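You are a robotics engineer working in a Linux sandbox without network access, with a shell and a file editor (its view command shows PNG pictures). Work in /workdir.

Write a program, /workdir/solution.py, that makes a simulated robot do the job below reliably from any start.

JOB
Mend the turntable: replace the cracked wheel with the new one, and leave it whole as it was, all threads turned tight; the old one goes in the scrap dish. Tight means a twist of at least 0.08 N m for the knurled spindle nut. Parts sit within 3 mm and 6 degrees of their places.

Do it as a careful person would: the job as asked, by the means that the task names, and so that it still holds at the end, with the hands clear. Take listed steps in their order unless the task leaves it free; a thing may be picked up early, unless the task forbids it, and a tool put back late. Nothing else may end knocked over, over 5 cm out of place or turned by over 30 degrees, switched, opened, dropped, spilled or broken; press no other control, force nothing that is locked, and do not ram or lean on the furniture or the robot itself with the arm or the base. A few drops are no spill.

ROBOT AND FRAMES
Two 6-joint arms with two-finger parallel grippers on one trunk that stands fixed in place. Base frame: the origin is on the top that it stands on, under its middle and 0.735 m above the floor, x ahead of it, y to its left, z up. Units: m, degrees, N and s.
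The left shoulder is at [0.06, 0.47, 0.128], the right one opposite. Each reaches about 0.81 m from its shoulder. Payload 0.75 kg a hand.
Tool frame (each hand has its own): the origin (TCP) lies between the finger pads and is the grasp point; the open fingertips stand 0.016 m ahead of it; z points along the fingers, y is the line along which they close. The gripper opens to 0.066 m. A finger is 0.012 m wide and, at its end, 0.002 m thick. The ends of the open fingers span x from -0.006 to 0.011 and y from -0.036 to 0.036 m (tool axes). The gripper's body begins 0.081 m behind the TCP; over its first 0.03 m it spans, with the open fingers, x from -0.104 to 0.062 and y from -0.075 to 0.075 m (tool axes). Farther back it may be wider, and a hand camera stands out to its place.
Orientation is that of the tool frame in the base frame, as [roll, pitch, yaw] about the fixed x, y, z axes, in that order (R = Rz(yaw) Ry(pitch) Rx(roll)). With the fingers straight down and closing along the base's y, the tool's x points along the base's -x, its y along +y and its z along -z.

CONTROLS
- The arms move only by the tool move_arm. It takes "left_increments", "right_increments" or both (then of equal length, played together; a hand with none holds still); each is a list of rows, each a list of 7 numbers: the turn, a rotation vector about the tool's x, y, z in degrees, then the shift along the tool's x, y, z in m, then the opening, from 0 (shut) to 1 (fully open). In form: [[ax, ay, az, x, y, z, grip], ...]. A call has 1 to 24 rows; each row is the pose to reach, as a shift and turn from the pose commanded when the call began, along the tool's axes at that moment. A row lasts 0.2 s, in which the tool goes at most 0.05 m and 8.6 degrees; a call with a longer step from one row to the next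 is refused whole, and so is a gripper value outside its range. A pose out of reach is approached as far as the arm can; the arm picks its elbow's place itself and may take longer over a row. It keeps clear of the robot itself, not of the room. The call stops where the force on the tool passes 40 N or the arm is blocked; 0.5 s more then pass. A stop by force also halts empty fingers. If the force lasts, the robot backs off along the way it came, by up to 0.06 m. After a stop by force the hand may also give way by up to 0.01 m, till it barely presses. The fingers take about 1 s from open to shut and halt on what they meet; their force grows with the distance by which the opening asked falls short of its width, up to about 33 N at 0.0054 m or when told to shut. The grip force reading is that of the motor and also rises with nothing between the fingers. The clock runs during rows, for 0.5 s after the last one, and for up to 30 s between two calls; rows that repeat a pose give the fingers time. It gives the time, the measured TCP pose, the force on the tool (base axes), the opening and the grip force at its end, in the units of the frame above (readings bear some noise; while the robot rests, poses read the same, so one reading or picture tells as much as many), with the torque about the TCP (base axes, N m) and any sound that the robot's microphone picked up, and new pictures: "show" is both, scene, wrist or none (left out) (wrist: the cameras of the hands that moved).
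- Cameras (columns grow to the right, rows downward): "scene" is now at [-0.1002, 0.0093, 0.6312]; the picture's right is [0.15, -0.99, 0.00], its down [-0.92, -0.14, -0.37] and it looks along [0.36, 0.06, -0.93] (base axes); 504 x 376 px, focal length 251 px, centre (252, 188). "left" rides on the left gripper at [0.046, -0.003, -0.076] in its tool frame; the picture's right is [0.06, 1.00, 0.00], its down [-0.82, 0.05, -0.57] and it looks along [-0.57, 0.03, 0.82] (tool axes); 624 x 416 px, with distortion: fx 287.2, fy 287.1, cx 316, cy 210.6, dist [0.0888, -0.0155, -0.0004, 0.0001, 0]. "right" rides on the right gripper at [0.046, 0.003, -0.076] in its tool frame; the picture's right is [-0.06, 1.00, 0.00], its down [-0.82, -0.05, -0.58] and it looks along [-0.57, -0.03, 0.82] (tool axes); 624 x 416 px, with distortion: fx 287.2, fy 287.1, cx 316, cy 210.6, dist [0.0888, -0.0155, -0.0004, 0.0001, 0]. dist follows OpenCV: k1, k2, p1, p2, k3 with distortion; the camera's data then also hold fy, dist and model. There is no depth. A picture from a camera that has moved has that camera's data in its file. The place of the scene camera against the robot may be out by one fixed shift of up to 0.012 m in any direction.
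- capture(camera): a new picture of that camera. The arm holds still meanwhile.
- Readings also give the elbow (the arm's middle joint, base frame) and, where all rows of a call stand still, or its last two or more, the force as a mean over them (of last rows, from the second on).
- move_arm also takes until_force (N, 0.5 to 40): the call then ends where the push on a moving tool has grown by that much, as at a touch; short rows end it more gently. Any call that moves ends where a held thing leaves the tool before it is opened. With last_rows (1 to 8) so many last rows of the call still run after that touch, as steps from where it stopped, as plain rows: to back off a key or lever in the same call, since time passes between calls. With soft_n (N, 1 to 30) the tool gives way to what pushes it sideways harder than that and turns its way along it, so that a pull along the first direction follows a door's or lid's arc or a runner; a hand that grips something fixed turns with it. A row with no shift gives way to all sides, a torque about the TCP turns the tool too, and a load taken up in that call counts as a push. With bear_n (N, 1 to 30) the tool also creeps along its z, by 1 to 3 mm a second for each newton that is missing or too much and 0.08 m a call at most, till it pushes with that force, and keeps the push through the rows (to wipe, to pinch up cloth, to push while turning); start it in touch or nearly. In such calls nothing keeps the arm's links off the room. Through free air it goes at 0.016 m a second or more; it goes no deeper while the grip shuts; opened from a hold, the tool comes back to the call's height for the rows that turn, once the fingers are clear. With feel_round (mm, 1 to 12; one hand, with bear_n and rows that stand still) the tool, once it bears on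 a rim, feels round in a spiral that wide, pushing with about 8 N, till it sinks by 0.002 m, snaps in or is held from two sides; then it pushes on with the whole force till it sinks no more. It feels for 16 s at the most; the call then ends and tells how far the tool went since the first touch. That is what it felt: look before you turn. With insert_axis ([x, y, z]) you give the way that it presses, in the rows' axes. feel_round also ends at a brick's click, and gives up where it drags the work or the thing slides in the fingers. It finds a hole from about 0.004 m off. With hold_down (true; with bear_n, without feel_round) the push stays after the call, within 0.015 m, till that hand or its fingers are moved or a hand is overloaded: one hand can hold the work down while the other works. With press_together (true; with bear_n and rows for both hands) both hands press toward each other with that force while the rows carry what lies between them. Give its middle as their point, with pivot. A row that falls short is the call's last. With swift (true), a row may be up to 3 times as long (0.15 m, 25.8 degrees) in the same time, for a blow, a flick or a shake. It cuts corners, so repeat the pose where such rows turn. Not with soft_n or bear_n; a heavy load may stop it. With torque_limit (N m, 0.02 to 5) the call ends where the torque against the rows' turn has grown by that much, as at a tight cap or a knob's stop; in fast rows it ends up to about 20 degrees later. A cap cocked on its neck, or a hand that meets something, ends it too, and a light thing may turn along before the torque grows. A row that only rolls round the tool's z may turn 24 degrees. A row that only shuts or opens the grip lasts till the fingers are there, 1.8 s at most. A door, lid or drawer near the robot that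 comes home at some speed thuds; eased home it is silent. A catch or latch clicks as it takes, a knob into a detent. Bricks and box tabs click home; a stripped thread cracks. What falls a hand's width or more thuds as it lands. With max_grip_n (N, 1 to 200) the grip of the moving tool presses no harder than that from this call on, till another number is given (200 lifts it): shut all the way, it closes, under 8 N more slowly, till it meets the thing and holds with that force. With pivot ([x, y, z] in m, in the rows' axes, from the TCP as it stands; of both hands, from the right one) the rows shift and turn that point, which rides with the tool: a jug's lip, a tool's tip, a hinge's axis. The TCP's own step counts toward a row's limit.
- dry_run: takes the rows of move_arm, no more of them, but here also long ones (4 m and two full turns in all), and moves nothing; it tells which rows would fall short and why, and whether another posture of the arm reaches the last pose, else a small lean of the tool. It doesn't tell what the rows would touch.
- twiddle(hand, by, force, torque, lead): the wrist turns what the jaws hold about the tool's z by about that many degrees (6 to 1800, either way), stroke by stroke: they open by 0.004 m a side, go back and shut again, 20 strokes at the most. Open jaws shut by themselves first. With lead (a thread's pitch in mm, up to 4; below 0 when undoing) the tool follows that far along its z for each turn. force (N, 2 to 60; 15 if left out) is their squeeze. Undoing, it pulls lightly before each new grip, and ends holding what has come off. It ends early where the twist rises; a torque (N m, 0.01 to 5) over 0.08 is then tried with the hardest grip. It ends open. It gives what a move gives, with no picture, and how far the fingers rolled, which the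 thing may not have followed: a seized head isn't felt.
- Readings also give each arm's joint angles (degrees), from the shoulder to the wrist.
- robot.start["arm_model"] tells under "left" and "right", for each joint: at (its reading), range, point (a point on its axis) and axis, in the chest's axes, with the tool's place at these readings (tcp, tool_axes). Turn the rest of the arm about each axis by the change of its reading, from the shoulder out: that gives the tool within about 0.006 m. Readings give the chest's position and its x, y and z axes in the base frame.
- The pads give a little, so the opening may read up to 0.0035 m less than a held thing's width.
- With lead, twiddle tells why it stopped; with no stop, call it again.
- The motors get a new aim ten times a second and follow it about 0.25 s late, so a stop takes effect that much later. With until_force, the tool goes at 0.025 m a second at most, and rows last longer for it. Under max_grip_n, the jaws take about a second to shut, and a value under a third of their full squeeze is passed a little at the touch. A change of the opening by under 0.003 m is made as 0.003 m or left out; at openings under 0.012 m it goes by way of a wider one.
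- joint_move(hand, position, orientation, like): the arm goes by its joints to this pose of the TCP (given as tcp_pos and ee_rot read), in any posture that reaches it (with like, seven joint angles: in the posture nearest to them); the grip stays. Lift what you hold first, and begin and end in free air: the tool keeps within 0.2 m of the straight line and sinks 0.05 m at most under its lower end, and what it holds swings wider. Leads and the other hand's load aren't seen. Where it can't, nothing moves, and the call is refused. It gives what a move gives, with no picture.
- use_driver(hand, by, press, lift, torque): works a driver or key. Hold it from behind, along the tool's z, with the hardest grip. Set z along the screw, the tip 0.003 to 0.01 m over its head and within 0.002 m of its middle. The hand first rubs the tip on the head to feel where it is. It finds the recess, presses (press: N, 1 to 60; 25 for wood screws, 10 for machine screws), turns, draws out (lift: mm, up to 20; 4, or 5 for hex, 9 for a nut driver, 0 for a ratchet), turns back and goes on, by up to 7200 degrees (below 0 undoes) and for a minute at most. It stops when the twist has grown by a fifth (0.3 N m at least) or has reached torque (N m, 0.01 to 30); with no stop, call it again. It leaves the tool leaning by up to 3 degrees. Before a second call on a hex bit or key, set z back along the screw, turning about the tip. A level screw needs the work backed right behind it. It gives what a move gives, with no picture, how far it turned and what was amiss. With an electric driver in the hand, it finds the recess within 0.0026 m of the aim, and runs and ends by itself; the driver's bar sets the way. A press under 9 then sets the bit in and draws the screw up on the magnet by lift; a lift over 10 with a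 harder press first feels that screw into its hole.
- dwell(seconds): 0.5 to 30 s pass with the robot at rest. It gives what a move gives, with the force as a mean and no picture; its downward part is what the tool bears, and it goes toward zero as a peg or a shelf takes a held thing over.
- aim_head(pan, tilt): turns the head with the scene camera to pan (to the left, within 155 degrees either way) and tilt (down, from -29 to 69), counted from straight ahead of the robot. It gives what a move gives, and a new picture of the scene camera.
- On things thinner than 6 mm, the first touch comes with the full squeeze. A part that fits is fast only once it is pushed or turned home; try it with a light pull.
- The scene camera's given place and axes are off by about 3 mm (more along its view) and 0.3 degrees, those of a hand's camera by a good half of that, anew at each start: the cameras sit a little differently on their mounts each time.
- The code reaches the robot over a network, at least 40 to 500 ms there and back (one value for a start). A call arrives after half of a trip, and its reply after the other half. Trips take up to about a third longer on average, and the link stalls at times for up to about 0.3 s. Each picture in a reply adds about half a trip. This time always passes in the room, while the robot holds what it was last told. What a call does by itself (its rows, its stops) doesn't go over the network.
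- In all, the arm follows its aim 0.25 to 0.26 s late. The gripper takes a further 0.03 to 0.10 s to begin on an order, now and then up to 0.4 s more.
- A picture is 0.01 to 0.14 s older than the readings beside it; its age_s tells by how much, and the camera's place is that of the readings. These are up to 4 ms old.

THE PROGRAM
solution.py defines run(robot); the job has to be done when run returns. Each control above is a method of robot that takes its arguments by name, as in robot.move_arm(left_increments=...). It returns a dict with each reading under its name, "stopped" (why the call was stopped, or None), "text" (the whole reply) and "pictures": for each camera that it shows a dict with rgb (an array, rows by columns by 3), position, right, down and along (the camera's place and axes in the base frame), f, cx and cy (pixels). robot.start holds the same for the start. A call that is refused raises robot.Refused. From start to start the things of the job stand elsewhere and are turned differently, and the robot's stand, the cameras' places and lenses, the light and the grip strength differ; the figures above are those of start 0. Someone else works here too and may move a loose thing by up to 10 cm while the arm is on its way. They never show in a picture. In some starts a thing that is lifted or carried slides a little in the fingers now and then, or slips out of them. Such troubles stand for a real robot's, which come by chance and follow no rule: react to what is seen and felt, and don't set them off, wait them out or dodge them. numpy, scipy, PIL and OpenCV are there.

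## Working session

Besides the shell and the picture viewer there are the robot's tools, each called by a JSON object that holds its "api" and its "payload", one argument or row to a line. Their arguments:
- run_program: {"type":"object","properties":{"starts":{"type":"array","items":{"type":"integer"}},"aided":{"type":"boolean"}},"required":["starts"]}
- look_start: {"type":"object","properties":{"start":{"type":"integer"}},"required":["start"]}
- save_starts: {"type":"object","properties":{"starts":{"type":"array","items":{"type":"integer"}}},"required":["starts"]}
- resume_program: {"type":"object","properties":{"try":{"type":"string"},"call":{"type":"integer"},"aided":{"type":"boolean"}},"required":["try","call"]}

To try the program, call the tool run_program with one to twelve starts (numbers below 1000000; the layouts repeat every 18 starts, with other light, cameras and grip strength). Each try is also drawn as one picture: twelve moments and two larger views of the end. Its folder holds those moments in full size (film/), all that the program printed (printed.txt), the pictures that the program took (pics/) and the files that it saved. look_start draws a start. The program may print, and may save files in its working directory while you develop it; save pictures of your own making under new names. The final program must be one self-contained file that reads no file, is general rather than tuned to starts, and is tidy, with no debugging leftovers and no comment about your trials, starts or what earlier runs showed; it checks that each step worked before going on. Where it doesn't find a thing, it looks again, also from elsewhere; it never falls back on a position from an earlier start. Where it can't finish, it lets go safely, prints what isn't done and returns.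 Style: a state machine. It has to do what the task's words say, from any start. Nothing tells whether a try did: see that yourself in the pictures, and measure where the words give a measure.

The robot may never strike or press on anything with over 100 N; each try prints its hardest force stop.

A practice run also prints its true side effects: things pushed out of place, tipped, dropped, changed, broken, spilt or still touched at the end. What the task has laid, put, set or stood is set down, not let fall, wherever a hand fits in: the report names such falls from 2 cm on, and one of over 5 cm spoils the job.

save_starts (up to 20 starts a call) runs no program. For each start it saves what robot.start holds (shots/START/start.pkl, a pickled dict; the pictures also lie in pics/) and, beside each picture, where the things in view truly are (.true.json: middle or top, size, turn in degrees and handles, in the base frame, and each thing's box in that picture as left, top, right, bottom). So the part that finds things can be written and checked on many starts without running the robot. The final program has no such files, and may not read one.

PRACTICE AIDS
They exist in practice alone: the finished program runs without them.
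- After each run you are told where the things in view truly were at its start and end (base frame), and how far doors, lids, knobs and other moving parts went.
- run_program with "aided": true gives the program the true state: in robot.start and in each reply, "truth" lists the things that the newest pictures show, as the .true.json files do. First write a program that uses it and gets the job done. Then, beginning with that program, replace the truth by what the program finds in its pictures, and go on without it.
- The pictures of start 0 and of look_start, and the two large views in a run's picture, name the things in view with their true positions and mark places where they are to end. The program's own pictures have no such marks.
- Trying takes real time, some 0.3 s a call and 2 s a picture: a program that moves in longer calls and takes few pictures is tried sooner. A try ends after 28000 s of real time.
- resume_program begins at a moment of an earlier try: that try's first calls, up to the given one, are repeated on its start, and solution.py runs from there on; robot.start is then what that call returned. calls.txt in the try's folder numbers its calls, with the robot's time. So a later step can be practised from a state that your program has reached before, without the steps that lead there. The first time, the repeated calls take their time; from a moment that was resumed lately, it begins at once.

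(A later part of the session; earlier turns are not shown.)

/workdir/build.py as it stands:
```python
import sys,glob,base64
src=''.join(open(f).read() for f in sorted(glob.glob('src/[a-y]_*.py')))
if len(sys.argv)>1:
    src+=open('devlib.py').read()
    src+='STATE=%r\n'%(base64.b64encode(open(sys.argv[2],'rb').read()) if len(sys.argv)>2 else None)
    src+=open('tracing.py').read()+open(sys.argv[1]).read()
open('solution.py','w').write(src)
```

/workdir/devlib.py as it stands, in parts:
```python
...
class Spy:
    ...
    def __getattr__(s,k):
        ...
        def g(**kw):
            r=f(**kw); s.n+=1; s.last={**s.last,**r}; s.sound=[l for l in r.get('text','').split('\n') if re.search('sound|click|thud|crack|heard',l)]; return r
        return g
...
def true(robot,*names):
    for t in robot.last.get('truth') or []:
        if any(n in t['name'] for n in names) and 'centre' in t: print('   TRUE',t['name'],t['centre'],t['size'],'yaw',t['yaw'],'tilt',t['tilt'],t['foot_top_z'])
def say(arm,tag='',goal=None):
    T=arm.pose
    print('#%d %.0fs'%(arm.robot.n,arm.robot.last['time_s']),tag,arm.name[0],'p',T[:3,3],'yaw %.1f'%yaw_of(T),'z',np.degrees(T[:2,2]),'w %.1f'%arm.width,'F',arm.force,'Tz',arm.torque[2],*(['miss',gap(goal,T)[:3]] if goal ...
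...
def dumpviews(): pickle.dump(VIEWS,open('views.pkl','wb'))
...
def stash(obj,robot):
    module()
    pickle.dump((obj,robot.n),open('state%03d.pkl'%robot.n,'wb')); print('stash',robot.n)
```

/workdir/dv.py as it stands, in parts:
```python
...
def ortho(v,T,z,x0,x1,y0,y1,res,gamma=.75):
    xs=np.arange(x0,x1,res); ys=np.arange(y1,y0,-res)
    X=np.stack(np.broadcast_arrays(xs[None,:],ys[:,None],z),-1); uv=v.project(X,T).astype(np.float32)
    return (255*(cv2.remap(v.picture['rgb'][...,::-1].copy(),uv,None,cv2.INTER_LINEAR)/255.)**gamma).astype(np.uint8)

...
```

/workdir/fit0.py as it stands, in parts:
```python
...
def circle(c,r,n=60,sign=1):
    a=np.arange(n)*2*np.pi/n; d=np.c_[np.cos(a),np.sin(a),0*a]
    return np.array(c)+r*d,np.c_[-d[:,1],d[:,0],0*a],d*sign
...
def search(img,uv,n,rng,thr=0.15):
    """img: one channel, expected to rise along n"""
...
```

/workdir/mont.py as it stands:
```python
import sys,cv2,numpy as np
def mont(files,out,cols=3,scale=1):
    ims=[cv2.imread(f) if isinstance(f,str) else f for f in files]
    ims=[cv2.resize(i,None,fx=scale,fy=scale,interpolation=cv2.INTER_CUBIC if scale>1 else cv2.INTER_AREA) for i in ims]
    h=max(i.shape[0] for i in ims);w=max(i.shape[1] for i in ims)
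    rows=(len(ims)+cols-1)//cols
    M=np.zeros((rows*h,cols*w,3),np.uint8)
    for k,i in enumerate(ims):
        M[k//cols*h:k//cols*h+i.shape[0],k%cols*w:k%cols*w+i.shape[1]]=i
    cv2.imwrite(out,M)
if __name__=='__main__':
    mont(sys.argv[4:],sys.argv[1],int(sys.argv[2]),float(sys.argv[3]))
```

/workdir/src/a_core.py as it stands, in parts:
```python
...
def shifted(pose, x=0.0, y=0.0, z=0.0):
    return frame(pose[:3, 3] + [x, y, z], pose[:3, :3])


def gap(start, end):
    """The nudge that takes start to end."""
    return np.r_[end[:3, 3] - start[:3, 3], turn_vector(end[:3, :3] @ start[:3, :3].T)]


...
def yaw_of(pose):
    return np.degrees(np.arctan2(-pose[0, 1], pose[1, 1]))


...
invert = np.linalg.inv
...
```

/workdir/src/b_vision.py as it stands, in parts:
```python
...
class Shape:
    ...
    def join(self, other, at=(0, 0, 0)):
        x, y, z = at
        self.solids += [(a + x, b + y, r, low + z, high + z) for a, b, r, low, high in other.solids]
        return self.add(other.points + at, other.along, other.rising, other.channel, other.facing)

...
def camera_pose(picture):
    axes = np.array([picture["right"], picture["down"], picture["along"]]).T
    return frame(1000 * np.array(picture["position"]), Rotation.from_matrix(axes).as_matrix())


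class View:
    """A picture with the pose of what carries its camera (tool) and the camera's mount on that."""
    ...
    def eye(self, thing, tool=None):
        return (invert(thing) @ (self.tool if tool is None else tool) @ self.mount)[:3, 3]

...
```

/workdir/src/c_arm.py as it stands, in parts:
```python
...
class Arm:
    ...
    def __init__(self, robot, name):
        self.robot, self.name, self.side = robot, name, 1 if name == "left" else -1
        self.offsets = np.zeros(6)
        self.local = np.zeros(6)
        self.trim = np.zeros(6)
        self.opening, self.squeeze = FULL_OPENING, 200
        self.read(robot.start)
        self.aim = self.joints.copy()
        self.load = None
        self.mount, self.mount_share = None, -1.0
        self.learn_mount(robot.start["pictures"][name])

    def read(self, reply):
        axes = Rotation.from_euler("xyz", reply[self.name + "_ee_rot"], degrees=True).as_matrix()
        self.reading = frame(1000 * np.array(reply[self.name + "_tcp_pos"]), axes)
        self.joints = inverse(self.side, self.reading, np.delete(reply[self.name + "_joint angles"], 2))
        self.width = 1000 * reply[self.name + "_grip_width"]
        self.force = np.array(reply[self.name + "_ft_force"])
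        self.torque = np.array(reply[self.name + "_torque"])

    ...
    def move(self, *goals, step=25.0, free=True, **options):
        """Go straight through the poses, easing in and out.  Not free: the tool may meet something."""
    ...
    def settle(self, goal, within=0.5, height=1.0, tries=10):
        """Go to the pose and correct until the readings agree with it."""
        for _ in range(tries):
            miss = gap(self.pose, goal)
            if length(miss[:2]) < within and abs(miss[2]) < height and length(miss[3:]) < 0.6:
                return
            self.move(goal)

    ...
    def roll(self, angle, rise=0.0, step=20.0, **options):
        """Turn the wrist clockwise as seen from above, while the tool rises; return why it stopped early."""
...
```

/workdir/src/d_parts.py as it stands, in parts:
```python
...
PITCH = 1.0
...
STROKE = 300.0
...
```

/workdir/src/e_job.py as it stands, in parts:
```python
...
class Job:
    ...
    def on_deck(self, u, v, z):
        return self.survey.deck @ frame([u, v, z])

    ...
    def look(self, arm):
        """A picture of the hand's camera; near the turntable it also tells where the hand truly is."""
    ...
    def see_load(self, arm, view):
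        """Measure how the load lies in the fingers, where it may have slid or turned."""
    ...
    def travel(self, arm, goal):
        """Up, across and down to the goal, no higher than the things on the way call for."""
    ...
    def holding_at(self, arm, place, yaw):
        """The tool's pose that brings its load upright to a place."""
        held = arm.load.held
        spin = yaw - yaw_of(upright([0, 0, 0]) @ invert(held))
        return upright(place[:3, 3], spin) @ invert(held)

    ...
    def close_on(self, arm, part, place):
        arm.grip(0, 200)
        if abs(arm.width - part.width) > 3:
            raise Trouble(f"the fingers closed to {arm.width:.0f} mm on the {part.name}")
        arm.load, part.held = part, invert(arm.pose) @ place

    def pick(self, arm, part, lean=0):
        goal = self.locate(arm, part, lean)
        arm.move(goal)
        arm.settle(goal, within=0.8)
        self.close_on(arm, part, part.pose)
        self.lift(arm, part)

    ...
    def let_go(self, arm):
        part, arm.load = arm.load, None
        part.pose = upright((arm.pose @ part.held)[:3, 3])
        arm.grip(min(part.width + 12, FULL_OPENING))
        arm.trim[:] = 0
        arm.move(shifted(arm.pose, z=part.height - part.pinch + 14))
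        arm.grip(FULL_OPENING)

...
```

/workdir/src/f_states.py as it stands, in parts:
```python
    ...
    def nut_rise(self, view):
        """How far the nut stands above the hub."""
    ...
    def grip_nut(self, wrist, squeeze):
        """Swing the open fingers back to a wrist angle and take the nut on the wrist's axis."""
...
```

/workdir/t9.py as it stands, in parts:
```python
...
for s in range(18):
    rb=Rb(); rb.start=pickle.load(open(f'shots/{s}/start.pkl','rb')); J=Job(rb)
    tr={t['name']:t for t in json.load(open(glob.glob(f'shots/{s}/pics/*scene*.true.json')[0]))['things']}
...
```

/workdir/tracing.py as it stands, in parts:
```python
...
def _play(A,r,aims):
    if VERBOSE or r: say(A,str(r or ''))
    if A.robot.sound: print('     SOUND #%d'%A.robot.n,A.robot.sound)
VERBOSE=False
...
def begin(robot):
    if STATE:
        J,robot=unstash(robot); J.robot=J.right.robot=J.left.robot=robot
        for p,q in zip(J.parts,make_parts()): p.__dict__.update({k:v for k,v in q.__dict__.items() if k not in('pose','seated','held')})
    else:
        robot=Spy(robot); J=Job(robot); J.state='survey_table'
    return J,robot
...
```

```bash
cd /workdir && cut -c1-170 runs/024_start6/printed.txt
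```

```text
  #251 v0 r 0.81 [-0.2 -0.7 -0.7 -0.  -0.1 -0.1] deck [ 168.  -226.9]
     spot axle clip 0.83 0.83 ([168.7, -277.7, 51.1], [-50.8, -0.4, 51.1])
     width 15.2
  #261 v1 r 0.72 [-0.1  0.4  0.1  0.   0.2 -0. ] deck [ 168.1 -227. ]
     load axle clip 0.57 [-0.3 -0.8  0.8 -0.  -0. ] at [ 2.1 -0.1 18.4]
#262 392s  r p [ 214.62 -190.25   98.8 ] yaw 90.0 z [-0.22 -0.4 ] w 14.8 F [ 0.8 -0.2  6.8] Tz 0.0
  #263 v2 r 0.92 [ 0.2 -0.1  0.4 -0.  -0.1  0.2] deck [ 168.1 -227.1]
     load axle clip 0.57 [ 0.6 -0.  -0.7 -0.   0. ] at [ 2.6 -0.1 17.7]
#264 394s  r p [ 214.67 -188.02   95.31] yaw 90.3 z [-0.12 -0.4 ] w 14.8 F [-0.4 -4.6  3.6] Tz 0.03
#265 395s  r p [ 214.85 -186.21   96.15] yaw 90.7 z [-0.05  0.  ] w 14.8 F [ 0.3  0.6 -5.1] Tz 0.06
#266 396s  r p [ 214.84 -186.81   95.86] yaw 90.6 z [-0.15 -0.1 ] w 14.8 F [ 4.8 10.8 -2.3] Tz 0.03
#267 397s  r p [ 214.49 -187.33   89.87] yaw 90.2 z [-0.14 -0.09] w 14.8 F [1.5 1.8 6.7] Tz -0.01
home [ 214.49 -187.33   85.98]
#268 398s  r p [ 214.55 -187.33   87.17] yaw 90.5 z [-0.07  0.01] w 14.8 F [1.2 3.9 5.6] Tz -0.01
   d 2.0 z [ 0.07 -0.    1.18] time_s: 397.7 left_tcp_pos: [0.2915, 0.3305, 0.1855] left_ee_rot: [-179.2, -1.2, 91.7] left_ft_force
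#269 399s  r p [ 214.65 -187.33   86.87] yaw 90.2 z [-0.05  0.01] w 14.8 F [-3.4 -7.5  4.8] Tz 0.0
   d 0.5 z [ 0.16 -0.    0.88] time_s: 398.6 left_tcp_pos: [0.2915, 0.3305, 0.1855] left_ee_rot: [-179.2, -1.2, 91.7] left_ft_force
#270 400s  r p [ 214.82 -187.33   85.94] yaw 90.5 z [0.02 0.22] w 14.8 F [ 0.8  5.  15.3] Tz -0.02
     SOUND #270 ['heard: snap']
   d -1.0 z [ 0.33 -0.   -0.04] time_s: 399.5 left_tcp_pos: [0.2915, 0.3305, 0.1855] left_ee_rot: [-179.2, -1.2, 91.7] left_ft_force
#271 400s  r p [ 214.82 -187.23   85.84] yaw 90.2 z [0.03 0.22] w 14.8 F [ 0.9 -0.1 12.5] Tz -0.05
   d -2.5 z [ 0.34  0.1  -0.14] time_s: 400.4 left_tcp_pos: [0.2915, 0.3305, 0.1855] left_ee_rot: [-179.2, -1.2, 91.7] left_ft_force
#272 401s  r p [ 214.82 -187.23   85.74] yaw 90.1 z [0.04 0.22] w 14.8 F [ 0.3  0.9 16.1] Tz 0.03
   d -4.0 z [ 0.34  0.1  -0.24] time_s: 401.2 left_tcp_pos: [0.2915, 0.3305, 0.1855] left_ee_rot: [-179.2, -1.2, 91.7] left_ft_force
#273 402s  r p [ 214.82 -187.23   85.64] yaw 90.4 z [0.02 0.22] w 14.8 F [-1.3  1.6 22.6] Tz 0.01
   d -5.5 z [ 0.33  0.1  -0.34] time_s: 402.1 left_tcp_pos: [0.2915, 0.3305, 0.1855] left_ee_rot: [-179.2, -1.2, 91.7] left_ft_force
#274 403s  r p [ 214.41 -186.73   85.03] yaw 90.4 z [0.02 0.32] w 15.0 F [ 0.4  0.3 25.8] Tz 0.09
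   d -7.0 z [-0.07  0.6  -0.96] time_s: 403.0 left_tcp_pos: [0.2915, 0.3305, 0.1855] left_ee_rot: [-179.2, -1.2, 91.7] left_ft_force
#275 404s  r p [ 214.4  -186.83   84.42] yaw 90.4 z [0.11 0.43] w 15.0 F [-0.9 -1.4 25.5] Tz 0.09
   d -8.5 z [-0.08  0.5  -1.57] time_s: 403.9 left_tcp_pos: [0.2915, 0.3305, 0.1855] left_ee_rot: [-179.2, -1.2, 91.7] left_ft_force
#276 405s  r p [ 214.37 -186.52   83.18] yaw 90.0 z [0.21 0.73] w 15.0 F [-1.2  1.2 30.2] Tz 0.09
   d -10.0 z [-0.11  0.8  -2.81] time_s: 404.8 left_tcp_pos: [0.2915, 0.3305, 0.1855] left_ee_rot: [-179.2, -1.2, 91.7] left_ft_force
#277 406s  r p [ 214.37 -186.52   83.18] yaw 90.1 z [0.21 0.73] w 14.8 F [-2.5 -0.8 32.2] Tz 0.01
   d -11.5 z [-0.12  0.8  -2.81] time_s: 405.6 left_tcp_pos: [0.2915, 0.3305, 0.1855] left_ee_rot: [-179.2, -1.2, 91.7] left_ft_force
#278 406s  r p [ 214.37 -186.42   83.18] yaw 90.3 z [0.2  0.73] w 14.8 F [-1.8 -0.7 35.5] Tz 0.06
   d -13.0 z [-0.12  0.9  -2.81] time_s: 406.5 left_tcp_pos: [0.2915, 0.3305, 0.1855] left_ee_rot: [-179.2, -1.2, 91.7] left_ft_force
  #279 v3 r 0.86 [ 0.  -0.1  0.6 -0.  -0.   0. ] deck [ 168.  -227.2]
     load axle clip 0.43 [ 0.8 -0.  -2.5  0.   0. ] at [ 3.4 -0.1 15.2]
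#280 408s  r p [ 218.84 -186.68   84.27] yaw 90.2 z [0.91 1.12] w 27.4 F [4.  2.2 0.5] Tz 0.14
#281 409s  r p [ 216.81 -185.43  109.29] yaw 90.0 z [0.5  2.08] w 27.8 F [ 0.8  0.9 -9. ] Tz -0.01
#282 410s  r p [ 216.81 -185.02  110.28] yaw 90.0 z [0.5  2.18] w 66.0 F [4.1 8.2 1.9] Tz 0.02
  #283 v4 r 0.90 [-0.2  0.1 -0.6  0.   0.1 -0. ] deck [ 168.  -227.2]
     spot axle clip 0.76 0.87 ([214.6, -189.7, 68.0], [37.2, -46.8, 68.0])
   TRUE new wheel [0.22, -0.191, 0.064] [0.044, 0.044, 0.009] yaw 104.0 tilt 0 [0.059, 0.068]
   TRUE axle clip [0.221, -0.192, 0.074] [0.016, 0.016, 0.01] yaw 73.0 tilt 0 [0.068, 0.079]
   TRUE cracked wheel [0.004, 0.157, 0.009] [0.044, 0.044, 0.009] yaw 96.0 tilt 0 [0.004, 0.013]
stash 283
  #285 v5 r
     spot platter 0.90 1.00 ([268.8, -495.9, 0.3], [-269.3, -99.3, 0.3])
  #287 v6 r
     spot platter 0.98 1.00 ([268.5, -495.4, -0.3], [-268.8, -99.0, -0.3])
     width 37.6
  #296 v7 r
     load platter 0.98 [ 0.2 -0.3 -0.3  0.  -0. ] at [ 3.6  0.2 44.8]
stash 296
#298 435s  r p [ 166.59 -221.77  141.84] yaw 89.7 z [0.69 0.98] w 37.6 F [ 1.2 -0.1  3.5] Tz 0.03
  #299 v8 r 0.44 [-0.  -0.1 -0.1 -0.   0.  -0. ] deck [ 168.  -227.2]
     load platter 0.98 [ 0. -0.  0.  0. -0.] at [ 3.6  0.2 44.8]
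#300 437s  r p [ 167.51 -222.81  135.59] yaw 90.2 z [0.46 0.58] w 37.6 F [-1.1  0.6  3.9] Tz -0.03
#301 438s  r p [ 167.32 -223.72  134.82] yaw 90.7 z [0.44 0.38] w 37.6 F [-0.9  1.1  0. ] Tz -0.03
#302 439s  r p [ 168.11 -223.51  135.62] yaw 90.3 z [0.46 0.38] w 37.6 F [-3.7 -9.3 -5. ] Tz 0.05
#303 440s  r p [ 167.5  -223.83  133.63] yaw 90.3 z [0.46 0.38] w 37.6 F [0.2 1.4 3.5] Tz 0.01
#304 442s  r p [ 167.62 -223.26  126.02] yaw 90.4 z [0.44 0.48] w 37.6 F [ 0.5 -0.1  4. ] Tz 0.01
#305 444s  r p [ 167.76 -222.93  107.87] yaw 90.4 z [0.51 0.4 ] w 37.6 F [ 1.4 -1.1  4.7] Tz 0.06
#306 444s  r p [ 167.64 -223.14  105.77] yaw 90.4 z [0.51 0.41] w 37.6 F [ 0.8 -1.4  3.9] Tz 0.04
#307 445s  r p [ 167.63 -223.14  105.37] yaw 90.5 z [0.51 0.41] w 37.6 F [ 1.7 -1.5 13.7] Tz -0.01
     lowered 0.1 [ 1.7 -1.5 13.7]
#308 446s  r p [ 167.52 -222.24  105.44] yaw 90.5 z [0.5  0.61] w 48.6 F [-1.3 -2.1 -6.8] Tz -0.05
#309 447s  r p [ 166.14 -220.43  132.68] yaw 90.2 z [0.21 1.37] w 48.6 F [-0.8  2.8 -8.4] Tz 0.01
#310 448s  r p [ 165.39 -220.14  132.84] yaw 90.3 z [-0.21  1.55] w 65.6 F [-0.2  1.4 -2.4] Tz 0.03
  #311 v9 r 0.92 [-0.1 -0.3 -0.1 -0.  -0.1 -0. ] deck [ 168.  -226.7]
     spot platter 0.99 1.00 ([168.0, -226.7, 60.4], [0.0, -0.0, 60.4])
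   TRUE platter [0.174, -0.228, 0.08] [0.176, 0.176, 0.04] yaw 89.0 tilt 0 [0.06, 0.1]
stash 311
```

```bash
cd /workdir && python3 - <<'E'
p='src/e_job.py'; s=open(p).read()
s=s.replace("        arm.trim[:] = 0\n",""); open(p,'w').write(s)
p='devlib.py'; s=open(p).read()
s=s.replace("re.search('sound|click|thud|crack|heard',l)","re.search('heard',l)"); open(p,'w').write(s)
E
cat > e9.py <<'E'
def run(robot):
    global VERBOSE
    J,robot=begin(robot); arm=J.right; nut=J.nut
    try:
        J.pick(arm,nut)
        stash(J,robot)
        yaw=yaw_of(J.survey.deck)
        J.travel(arm, shifted(J.holding_at(arm,J.on_deck(*nut.seat),yaw),z=16))
        arm.roll(-150-arm.joints[5]); yaw=yaw_of(arm.pose)
        VERBOSE=True
        J.see_load(arm,J.look(arm))
        home=J.holding_at(arm,J.on_deck(*nut.seat),yaw)
        arm.settle(shifted(home,z=11),within=.45)
        J.see_load(arm,J.look(arm))
        home=J.holding_at(arm,J.on_deck(*nut.seat),yaw)
        arm.settle(shifted(home,z=11),within=.45)
        print('home',home[:3,3])
        arm.move(shifted(home,z=3.5),step=2.5,free=False)
        print(gap(home,arm.pose)); true(robot,'nut')
        J.rise=6; J.nut_rise(J.look(arm)); true(robot,'nut')
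        stash(J,robot)
        for k in range(9):
            if k: J.grip_nut(-150,200)
            arm.move(shifted(arm.pose,z=-1.5),free=False)
            print(arm.roll(STROKE,rise=-PITCH*STROKE/360-1,torque_limit=0.25), arm.joints[5], arm.torque)
            J.nut_rise(J.look(arm)); true(robot,'nut')
            if k==0: arm.load=None; nut.seated=True; VERBOSE=False
            if k==5: stash(J,robot)
        stash(J,robot)
    finally: dumpviews()
E
python3 build.py e9.py runs/024_start6/state311.pkl
```

```text
(no output)
```

{"api": "resume_program", "payload": {
  "try": "024_start6",
  "call": 311,
  "aided": true
}}

```text
start 6: the program crashed; ended at 469 s after 18 calls; force stops 0; side effects: turntable nut is still touched; picture: runs/025_start6/film.png
truly, at the start (base frame, m): turntable middle [0.175, -0.192, 0.054], turned 91.0 degrees; new wheel middle [0.251, 0.159, 0.017], turned 103.0 degrees; platter middle [0.176, -0.227, 0.08], turned 91.0 degrees; record weight middle [0.176, -0.227, 0.117], turned 91.0 degrees; turntable scrap top [0.002, 0.167, 0.004], turned 104.0 degrees; spares tray middle [0.209, 0.185, 0.006], turned 103.0 degrees
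truly, at the end (base frame, m): turntable middle [0.174, -0.194, 0.054], turned 90.0 degrees; new wheel middle [0.22, -0.191, 0.064], turned 105.0 degrees; platter middle [0.174, -0.228, 0.08], turned 89.0 degrees; record weight middle [0.007, -0.289, 0.017], turned 87.0 degrees; knurled spindle nut middle [0.027, -0.207, 0.015], turned -165.0 degrees; cracked wheel middle [0.004, 0.157, 0.009], turned 96.0 degrees; turntable scrap top [0.001, 0.164, 0.004], turned 104.0 degrees; spares tray middle [0.209, 0.185, 0.006], turned 103.0 degrees; turntable leaflet middle [-0.196, -0.086, 0.133], turned 94.0 degrees; scrap dish middle [0.001, 0.164, 0.011], turned 104.0 degrees
  #313 v0 r 0.32 [ 0. -0.  0. -0. -0.  0.] deck [ 168.  -226.7]
     spot spindle nut 0.67 0.85 ([10.1, -203.8, 0.2], [24.2, 157.8, 0.2])
     width 20.4
  #329 v1 r 0.00 [0. 0. 0. 0. 0. 0.] deck [ 168.  -226.7]
     load spindle nut 0.19 [ 0.3 -1.  -0.5 -0.   0. ] at [ 0.2  3.9 17. ]
Traceback (most recent call last):
  File "solution.py", line 1017, in run
    J.pick(arm,nut)
    ~~~~~~^^^^^^^^^
  File "solution.py", line 758, in pick
    self.lift(arm, part)
    ~~~~~~~~~^^^^^^^^^^^
  File "solution.py", line 773, in lift
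    self.see_load(arm, self.look(arm))
    ~~~~~~~~~~~~~^^^^^^^^^^^^^^^^^^^^^
  File "solution.py", line 978, in g
    try: r=f(self,*a,**k)
           ~^^^^^^^^^^^^^
  File "solution.py", line 684, in see_load
    raise Trouble(f"the {part.name} does not sit well in the fingers")
<run_path>.Trouble: the spindle nut does not sit well in the fingers
```

```bash
cd /workdir && cut -c1-190 runs/025_start6/printed.txt | head -60
```

```text
  #313 v0 r 0.32 [ 0. -0.  0. -0. -0.  0.] deck [ 168.  -226.7]
     spot spindle nut 0.67 0.85 ([10.1, -203.8, 0.2], [24.2, 157.8, 0.2])
     width 20.4
  #329 v1 r 0.00 [0. 0. 0. 0. 0. 0.] deck [ 168.  -226.7]
     load spindle nut 0.19 [ 0.3 -1.  -0.5 -0.   0. ] at [ 0.2  3.9 17. ]
Traceback (most recent call last):
  File "solution.py", line 1017, in run
    J.pick(arm,nut)
    ~~~~~~^^^^^^^^^
  File "solution.py", line 758, in pick
    self.lift(arm, part)
    ~~~~~~~~~^^^^^^^^^^^
  File "solution.py", line 773, in lift
    self.see_load(arm, self.look(arm))
    ~~~~~~~~~~~~~^^^^^^^^^^^^^^^^^^^^^
  File "solution.py", line 978, in g
    try: r=f(self,*a,**k)
           ~^^^^^^^^^^^^^
  File "solution.py", line 684, in see_load
    raise Trouble(f"the {part.name} does not sit well in the fingers")
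<run_path>.Trouble: the spindle nut does not sit well in the fingers
```

```bash
cd /workdir && sed -i 's/^        J.pick(arm,nut)$/        VERBOSE=True; J.pick(arm,nut); VERBOSE=False/' e9.py && python3 - <<'E'
p='src/e_job.py'; s=open(p).read()
s=s.replace("""        arm.load, part.held = part, invert(arm.pose) @ place
""","""        arm.load, part.held = part, invert(arm.pose) @ place
        part.held[1, 3] = 0
"""); open(p,'w').write(s)
p='tracing.py'; s=open(p).read()
s=s.replace("    if VERBOSE or r: say(A,str(r or ''))","    if VERBOSE or r: say(A,str(r or ''))\n    if VERBOSE==2: print('        j',A.joints,'lag',A.joints-A.aim,'trim',A.trim)")
open(p,'w').write(s)
E
sed -i 's/VERBOSE=True; J.pick/VERBOSE=2; J.pick/' e9.py; python3 build.py e9.py runs/024_start6/state311.pkl
```

```text
(no output)
```

{"api": "resume_program", "payload": {
  "try": "024_start6",
  "call": 311,
  "aided": true
}}

```text
start 6: the program crashed; ended at 616 s after 119 calls; force stops 0; side effects: none; picture: runs/026_start6/film.png
truly, at the start (base frame, m): turntable middle [0.175, -0.192, 0.054], turned 91.0 degrees; new wheel middle [0.251, 0.159, 0.017], turned 103.0 degrees; platter middle [0.176, -0.227, 0.08], turned 91.0 degrees; record weight middle [0.176, -0.227, 0.117], turned 91.0 degrees; turntable scrap top [0.002, 0.167, 0.004], turned 104.0 degrees; spares tray middle [0.209, 0.185, 0.006], turned 103.0 degrees
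truly, at the end (base frame, m): turntable middle [0.174, -0.189, 0.054], turned 90.0 degrees; platter middle [0.174, -0.224, 0.08], turned 89.0 degrees; record weight middle [0.007, -0.289, 0.017], turned 87.0 degrees; knurled spindle nut middle [0.174, -0.224, 0.106], turned -35.0 degrees; cracked wheel middle [0.004, 0.157, 0.009], turned 96.0 degrees; turntable scrap top [0.001, 0.164, 0.004], turned 104.0 degrees; spares tray middle [0.209, 0.185, 0.006], turned 103.0 degrees; scrap dish middle [0.001, 0.164, 0.011], turned 104.0 degrees; turntable leaflet middle [-0.196, -0.086, 0.133], turned 94.0 degrees
62 [ 0.  -0.1  0.   0.  -0.  -0. ] deck [ 167.9 -227. ]
     rise 3.41 0.94
   TRUE knurled spindle nut [0.174, -0.229, 0.109] [0.022, 0.022, 0.012] yaw -162.0 tilt 0 [0.103, 0.115]
None 149.89570590820873 [ 0.15 -0.25  0.11]
  #393 v9 r 0.60 [-0.  0. -0. -0. -0.  0.] deck [ 167.9 -227.1]
     rise 2.85 0.88
   TRUE knurled spindle nut [0.174, -0.229, 0.108] [0.022, 0.022, 0.012] yaw -102.0 tilt 0 [0.102, 0.114]
None 149.5978657636972 [-0.22  0.06  0.03]
  #402 v10 r 0.59 [ 0.  0.  0.  0. -0. -0.] deck [ 167.9 -227.1]
     rise 1.76 0.88
   TRUE knurled spindle nut [0.174, -0.229, 0.107] [0.022, 0.022, 0.012] yaw -42.0 tilt 0 [0.101, 0.113]
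stash 402
None 149.58980345307216 [-0.17 -0.18  0.11]
  #408 v11 r 0.60 [ 0.   0.   0.   0.   0.1 -0. ] deck [ 167.8 -227.1]
     rise 1.07 0.88
   TRUE knurled spindle nut [0.174, -0.229, 0.107] [0.022, 0.022, 0.012] yaw 18.0 tilt 0 [0.101, 0.113]
#415 599s stopped in row 9 (right hand): the torque grew by the amount asked; the commanded pose is now the measured one r p [ 166.64 -230.62  118.05] yaw 74.1 z [-0.33 -1.09] w 20.2 F [0.6 1.2 4.7] Tz -0.22
stopped in row 9 (right hand): the torque grew by the amount asked; the commanded pose is now the measured one -10.782816298101046 [ 0.18 -0.11 -0.22]
  #416 v12 r 0.91 [-0.  -0.2  0.   0.1  0.   0. ] deck [ 167.9 -226.6]
     rise 0.09 0.78
   TRUE knurled spindle nut [0.174, -0.229, 0.106] [0.022, 0.022, 0.012] yaw -39.0 tilt 0 [0.1, 0.112]
#429 616s stopped in row 7 (right hand): the held thing left the tool; the commanded pose is now the measured one r p [ 174.12 -236.85  119.  ] yaw 105.3 z [ 0.75 -2.24] w 0.0 F [ 1.5  2.8 -0.8] Tz -0.04
stopped in row 7 (right hand): the held thing left the tool; the commanded pose is now the measured one -42.20962743321389 [-0.13  0.1  -0.04]
  #430 v13 r 0.59 [-0.  -0.  -0.3 -0.   0.1 -0. ] deck [ 167.9 -226.6]
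     rise 0.09 0.00
Traceback (most recent call last):
  File "solution.py", line 1040, in run
    J.nut_rise(J.look(arm)); true(robot,'nut')
    ~~~~~~~~~~^^^^^^^^^^^^^
  File "solution.py", line 979, in g
    try: r=f(self,*a,**k)
           ~^^^^^^^^^^^^^
  File "solution.py", line 847, in nut_rise
    raise Trouble("the nut is not seen on the spindle")
<run_path>.Trouble: the nut is not seen on the spindle
```

```bash
cd /workdir && cut -c1-190 runs/026_start6/printed.txt | head -70
```

```text
#312 454s  r p [  11.13 -199.19   45.31] yaw 90.5 z [-0.16  0.55] w 65.6 F [-0.3  0.9  6.3] Tz 0.01
        j [100.02  -4.42 132.46   1.37  49.3    7.12] lag [ 0.09 -0.76 -0.5   0.44  0.59 -0.11] trim [ 0.   -0.14 -0.04  0.26 -0.    0.  ]
  #313 v0 r 0.34 [ 0. -0.  0. -0. -0.  0.] deck [ 168.  -226.7]
     spot spindle nut 0.67 0.85 ([10.3, -204.1, 0.9], [23.8, 157.6, 0.9])
#314 455s  r p [   7.85 -201.98   21.47] yaw 90.8 z [-0.25  0.74] w 65.2 F [0.  1.7 8.1] Tz 0.05
        j [100.78  -1.4  134.89   1.42  43.65   7.54] lag [ 0.26 -0.96 -0.31  0.52  0.08 -0.33] trim [ 0.07 -0.45 -0.15  0.27  0.09  0.02]
#315 456s  r p [   7.67 -202.89   20.44] yaw 90.6 z [-0.21  0.15] w 65.0 F [-0.3 -8.7  4.3] Tz -0.03
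        j [100.8   -1.05 134.72   1.53  44.06   7.69] lag [ 0.73 -0.82  0.03  0.65 -0.16 -0.2 ] trim [ 0.19 -0.65 -0.15  0.3   0.   -0.  ]
#316 457s  r p [   7.77 -202.89   20.43] yaw 90.4 z [-0.21  0.25] w 64.8 F [-5.7  3.4  8.8] Tz 0.07
        j [100.79  -1.11 134.79   1.5   43.93   7.91] lag [ 0.87 -0.89 -0.41  0.68  0.3   0.23] trim [ 0.33 -0.67 -0.15  0.36  0.03 -0.  ]
#317 458s  r p [   7.77 -202.89   20.44] yaw 90.4 z [-0.2   0.15] w 64.8 F [-5.8  0.  10.5] Tz -0.13
        j [100.78  -1.06 134.72   1.52  44.05   7.88] lag [ 0.99 -0.87 -0.5   0.75  0.13  0.43] trim [ 0.47 -0.7  -0.18  0.41  0.02  0.  ]
#318 459s  r p [   7.87 -202.9    20.34] yaw 90.4 z [-0.21  0.15] w 64.8 F [-5.6 -3.1 11.1] Tz -0.12
        j [100.76  -1.04 134.73   1.52  44.03   7.86] lag [ 1.1  -0.88 -0.53  0.81  0.39  0.46] trim [ 0.6  -0.72 -0.22  0.47  0.02  0.05]
#319 460s  r p [   7.87 -202.9    20.34] yaw 90.4 z [-0.21  0.15] w 64.8 F [-5.5 -2.7 10.4] Tz -0.18
        j [100.76  -1.04 134.73   1.52  44.03   7.86] lag [ 1.22 -0.9  -0.57  0.87  0.41  0.49] trim [ 0.72 -0.74 -0.25  0.53  0.04  0.09]
#320 461s  r p [   7.96 -202.9    20.34] yaw 90.4 z [-0.21  0.15] w 64.4 F [-7.3 -0.4 11.5] Tz -0.19
        j [100.74  -1.05 134.74   1.52  44.03   7.84] lag [ 1.31 -0.92 -0.6   0.93  0.42  0.51] trim [ 0.84 -0.76 -0.29  0.59  0.06  0.12]
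#321 462s  r p [   8.16 -202.9    20.34] yaw 90.4 z [-0.21  0.15] w 64.0 F [-10.4  -2.5  13.9] Tz -0.11
        j [100.7   -1.05 134.74   1.52  44.03   7.8 ] lag [ 1.38 -0.94 -0.63  0.99  0.44  0.5 ] trim [ 0.94 -0.78 -0.33  0.65  0.08  0.16]
#322 463s  r p [   8.16 -202.9    20.34] yaw 90.4 z [-0.21  0.15] w 64.0 F [-10.5  -2.1  14.9] Tz -0.14
        j [100.7   -1.05 134.74   1.52  44.03   7.8 ] lag [ 1.45 -0.96 -0.66  1.05  0.46  0.53] trim [ 1.01 -0.8  -0.36  0.71  0.09  0.18]
#323 463s  r p [   8.23 -202.91   20.22] yaw 90.4 z [-0.32  0.24] w 63.6 F [-12.7  -0.6  15.8] Tz -0.13
        j [100.61  -1.1  134.84   1.65  43.87   7.62] lag [ 1.45 -1.03 -0.6   1.24  0.32  0.37] trim [ 1.09 -0.82 -0.39  0.77  0.11  0.21]
#324 464s  r p [   8.23 -202.91   20.22] yaw 90.4 z [-0.32  0.24] w 63.6 F [-12.2  -0.1  13.4] Tz -0.15
        j [100.61  -1.1  134.84   1.65  43.87   7.62] lag [ 1.49 -1.06 -0.62  1.38 -0.26 -0.08] trim [ 1.13 -0.85 -0.41  0.91  0.09  0.2 ]
#325 466s  r p [  13.21 -202.8    18.99] yaw 89.9 z [0.3  0.07] w 20.4 F [ 1.8  0.  -0.3] Tz -0.08
        j [100.    -0.88 134.89   0.85  43.88   8.08] lag [0.55 0.11 0.   0.24 0.09 0.65] trim [ 1.17 -0.88 -0.43  1.05  0.08  0.18]
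     width 20.4
#326 467s  r p [  16.53 -201.25   21.51] yaw 89.7 z [0.81 0.19] w 20.4 F [ -1.9   0.5 -10.5] Tz -0.07
        j [ 99.64  -1.13 134.54   0.12  44.46   8.45] lag [ 0.81  1.08  0.4   0.31 -0.53  0.56] trim [ 1.17 -0.88 -0.43  1.05  0.08  0.18]
#327 468s  r p [  18.2  -201.28   29.12] yaw 89.7 z [ 0.94 -0.01] w 20.4 F [  1.5   0.5 -10.7] Tz 0.02
        j [ 99.36  -2.22 133.91   0.03  46.4    8.23] lag [ 0.37  1.2   0.35  0.11 -0.4   0.59] trim [ 1.17 -0.88 -0.43  1.05  0.08  0.18]
  #328 v1 r 0.00 [ 0.  -0.1 -0.  -0.  -0.1 -0. ] deck [ 168.  -226.7]
     load spindle nut 0.79 [ 0.2 -0.1  0.3 -0.   0. ] at [ 1.6 -0.1 18.3]
stash 328
  #332 v2 r 0.92 [ 0.3  0.3 -0.2 -0.1  0.1  0.1] deck [ 167.8 -227.1]
     load spindle nut 0.73 [ 0.2  0.  -0.3  0.  -0. ] at [ 1.7 -0.  18. ]
#333 479s  r p [ 166.45 -231.18  126.69] yaw -147.3 z [-0.5  -0.23] w 20.4 F [5.6 9.8 1.3] Tz 0.05
#334 480s  r p [ 165.4  -227.75  129.29] yaw -147.4 z [-0.29  0.39] w 20.4 F [ 0.6 -3.4 -6. ] Tz 0.06
#335 481s  r p [ 165.71 -227.35  130.18] yaw -147.4 z [-0.21  0.45] w 20.4 F [-4.1 -7.4 -3.6] Tz -0.08
#336 482s  r p [ 166.17 -229.16  128.44] yaw -147.4 z [-0.44  0.05] w 20.4 F [-1.6 -0.1  4.8] Tz -0.03
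#337 482s  r p [ 166.89 -227.74  131.18] yaw -147.4 z [-0.14  0.5 ] w 20.4 F [ 1.1  1.7 -8. ] Tz 0.09
#338 483s  r p [ 166.37 -227.36  128.92] yaw -147.3 z [-0.41  0.19] w 20.4 F [ 0.8 -0.6  5.6] Tz -0.08
#339 484s  r p [ 165.3  -228.76  128.64] yaw -147.2 z [-0.44  0.05] w 20.4 F [ 4.6 11.   0.5] Tz 0.02
#340 485s  r p [ 167.46 -226.73  131.16] yaw -147.1 z [-0.22  0.58] w 20.4 F [-0.9  1.  -6.4] Tz 0.01
#341 486s  r p [ 166.56 -228.56  128.01] yaw -147.4 z [-0.25  0.31] w 20.4 F [2.6 5.2 4.4] Tz 0.01
#342 487s  r p [ 166.59 -228.45  130.73] yaw -147.4 z [-0.43  0.05] w 20.4 F [-1.7 -4.5 -7.4] Tz -0.06
  #343 v3 r 0.92 [ 0.   0.2  0.3  0.  -0.1 -0.1] deck [ 167.8 -227.1]
     load spindle nut 0.79 [-0.1 -0.   0.1 -0.  -0. ] at [ 1.6 -0.  18.1]
#344 488s  r p [ 166.22 -229.01  128.49] yaw -147.2 z [-0.26  0.12] w 20.4 F [3.4 6.4 4. ] Tz -0.01
#345 489s  r p [ 166.71 -228.2   128.97] yaw -147.6 z [-0.22  0.26] w 20.4 F [-2.  -4.7 -6.3] Tz 0.04
home [ 166.54 -228.06  118.54]
#346 491s  r p [ 166.57 -228.12  124.26] yaw -147.4 z [-0.12  0.46] w 20.4 F [ 2.4  1.6 22.7] Tz -0.07
[ 0.02 -0.06  5.71  0.22 -0.05 -0.15]
   TRUE knurled spindle nut [0.174, -0.229, 0.112] [0.022, 0.022, 0.012] yaw -43.0 tilt 0 [0.106, 0.118]
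  #347 v4 r 0.91 [ 0.2 -0.2 -0.1 -0.  -0.1  0.1] deck [ 167.8 -227. ]
     rise 6.74 0.90
   TRUE knurled spindle nut [0.174, -0.229, 0.112] [0.022, 0.022, 0.012] yaw -43.0 tilt 0 [0.106, 0.118]
stash 347
#348 492s  r p [ 166.86 -228.3   123.87] yaw -147.3 z [0.01 0.48] w 20.4 F [ 1.5  1.2 21.3] Tz -0.01
#349 496s  r p [ 168.53 -228.99  122.17] yaw -86.6 z [0.41 0.63] w 20.4 F [ 0.2 -2.4 12.8] Tz 0.1
None 149.78699803550998 [ 0.14 -0.3   0.1 ]
  #350 v5 r 0.65 [-0.5  0.3  0.3  0.  -0.   0. ] deck [ 167.9 -227. ]
     rise 6.08 0.95
   TRUE knurled spindle nut [0.174, -0.229, 0.112] [0.022, 0.022, 0.012] yaw 18.0 tilt 0 [0.106, 0.118]
None 150.64539828119467 [ 0.16 -0.31  0.06]
  #359 v6 r 0.62 [ 0.1  0.   0.  -0.  -0.   0. ] deck [ 167.9 -227.1]
     rise 5.20 0.86
   TRUE knurled spindle nut [0.174, -0.229, 0.111] [0.022, 0.022, 0.012] yaw 78.0 tilt 0 [0.105, 0.117]
```

```bash
cd /workdir && python3 - <<'E'
import json,glob,numpy as np
for s in range(18):
    f=glob.glob(f'shots/{s}/**/*scene*.true.json',recursive=True)[0]
    d=json.load(open(f)); d=d if isinstance(d,list) else d.get('things',d)
    if s==0: print(json.dumps(d)[:1500])
    o=[]
    for t in d:
        c=t.get('centre') or t.get('top')
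        if c and any(k in t['name'] for k in('platter','new wheel','scrap','tray','leaflet')): o.append('%s %4d %4d %4d'%(t['name'][-7:],c[0]*1000,c[1]*1000,t.get('yaw',0)))
    print(s,' | '.join(sorted(o)))
E
```

```text
[{"name": "turntable", "centre": [0.194, -0.124, 0.054], "size": [0.28, 0.21, 0.108], "yaw": 102.0, "tilt": 0, "foot_top_z": [0.0, 0.108], "box": [264, 135, 386, 218]}, {"name": "new wheel", "centre": [0.25, 0.163, 0.017], "size": [0.044, 0.044, 0.009], "yaw": 80.0, "tilt": 0, "foot_top_z": [0.012, 0.021], "box": [209, 136, 225, 152]}, {"name": "platter", "centre": [0.201, -0.158, 0.08], "size": [0.176, 0.176, 0.04], "yaw": 102.0, "tilt": 0, "foot_top_z": [0.06, 0.1], "box": [302, 133, 378, 203]}, {"name": "record weight", "centre": [0.201, -0.158, 0.117], "size": [0.052, 0.052, 0.034], "yaw": 102.0, "tilt": 0, "foot_top_z": [0.1, 0.134], "box": [332, 148, 357, 172]}, {"name": "turntable scrap", "top": [0.0, 0.194, 0.004], "size": [0.104, 0.094], "yaw": 73.0}, {"name": "spares tray", "centre": [0.222, 0.203, 0.006], "size": [0.17, 0.17, 0.012], "yaw": 80.0, "tilt": 0, "foot_top_z": [0.0, 0.012], "box": [161, 120, 239, 188]}]
0 e scrap    0  194   73 | es tray  222  203   80 | platter  201 -158  102 | w wheel  250  163   80
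1 ap dish   30  214   72 | e scrap   30  214   72 | es tray  219  169   73 | platter  196 -159   83 | w wheel  242  125   73
2 ap dish   31  213   87 | e scrap   31  213   87 | es tray  211  287   93 | platter  188  -76   83 | w wheel  248  254   93
3 ap dish   69  175   96 | e scrap   69  175   96 | es tray  230  223   88 | platter  208 -104   81 | w wheel  264  187   88
4 ap dish   16  174  121 | e scrap   16  174  121 | es tray  220  243   94 | platter  188 -135   89 | w wheel  257  210   94
5 ap dish   42  209   77 | e scrap   42  209   77 | es tray  216  208   84 | platter  183 -123   85 | w wheel  247  170   84
6 e scrap    2  167  104 | es tray  209  185  103 | platter  176 -227   91 | w wheel  251  159  103
7 ap dish   38  183   86 | e scrap   38  183   86 | es tray  207  237   80 | platter  197 -111   90 | w wheel  236  196   80
8 ap dish   34  197   93 | e scrap   34  197   93 | es tray  192  191   90 | platter  198 -123   93 | w wheel  227  156   90
9 ap dish   36  183  102 | e scrap   36  183  102 | es tray  205  228   86 | platter  179 -145   88 | w wheel  238  190   86
10 ap dish   18  180  105 | e scrap   18  180  105 | es tray  211  205   84 | platter  232 -119   84 | w wheel  242  166   84
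11 e scrap   33  161   87 | es tray  205  176   94 | platter  214 -152  102 | w wheel  242  143   94
12 e scrap   13  187   79 | es tray  224  186   95 | platter  198 -184   76 | w wheel  262  154   95
13 ap dish   25  216   67 | e scrap   25  216   67 | es tray  206  192   84 | platter  190 -165   89 | w wheel  237  153   84
14 ap dish    2  136   89 | e scrap    2  136   89 | es tray  215  186   84 | platter  188 -121   90 | w wheel  246  147   84
15 ap dish   25  224  103 | e scrap   25  224  103 | es tray  213  267   81 | platter  207 -117   89 | w wheel  242  226   81
16 ap dish   19  185   92 | e scrap   19  185   92 | es tray  217  183   72 | platter  218 -166  100 | w wheel  239  138   72
17 e scrap   22  199  108 | es tray  201  198   95 | platter  216 -199  104 | w wheel  239  166   95
```

```bash
cd /workdir && cat > t12.py <<'E'
from dv import *
ims=[]
for s in (0,1,3,5,7,8,11,14,16):
    st=pickle.load(open(f'shots/{s}/start.pkl','rb')); p=st['pictures']['scene']; v=View(p,camera_pose(p))
    im=ortho(v,np.eye(4),0,-200,480,-680,420,2.6).copy()
    for x,y,r in ((0,-285,26),(10,-205,11),(265,-470,88)): cv2.circle(im,(int((x+200)/2.6),int((420-y)/2.6)),int(r/2.6),(255,255,0),1)
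    cv2.putText(im,str(s),(4,14),0,.5,(0,0,255),2); ims.append(np.rot90(im).copy())
cv2.imwrite('v/a.png',np.vstack([np.hstack(ims[k:k+3]) for k in (0,3,6)]))
E
python3 t12.py
```

```text
(no output)
```

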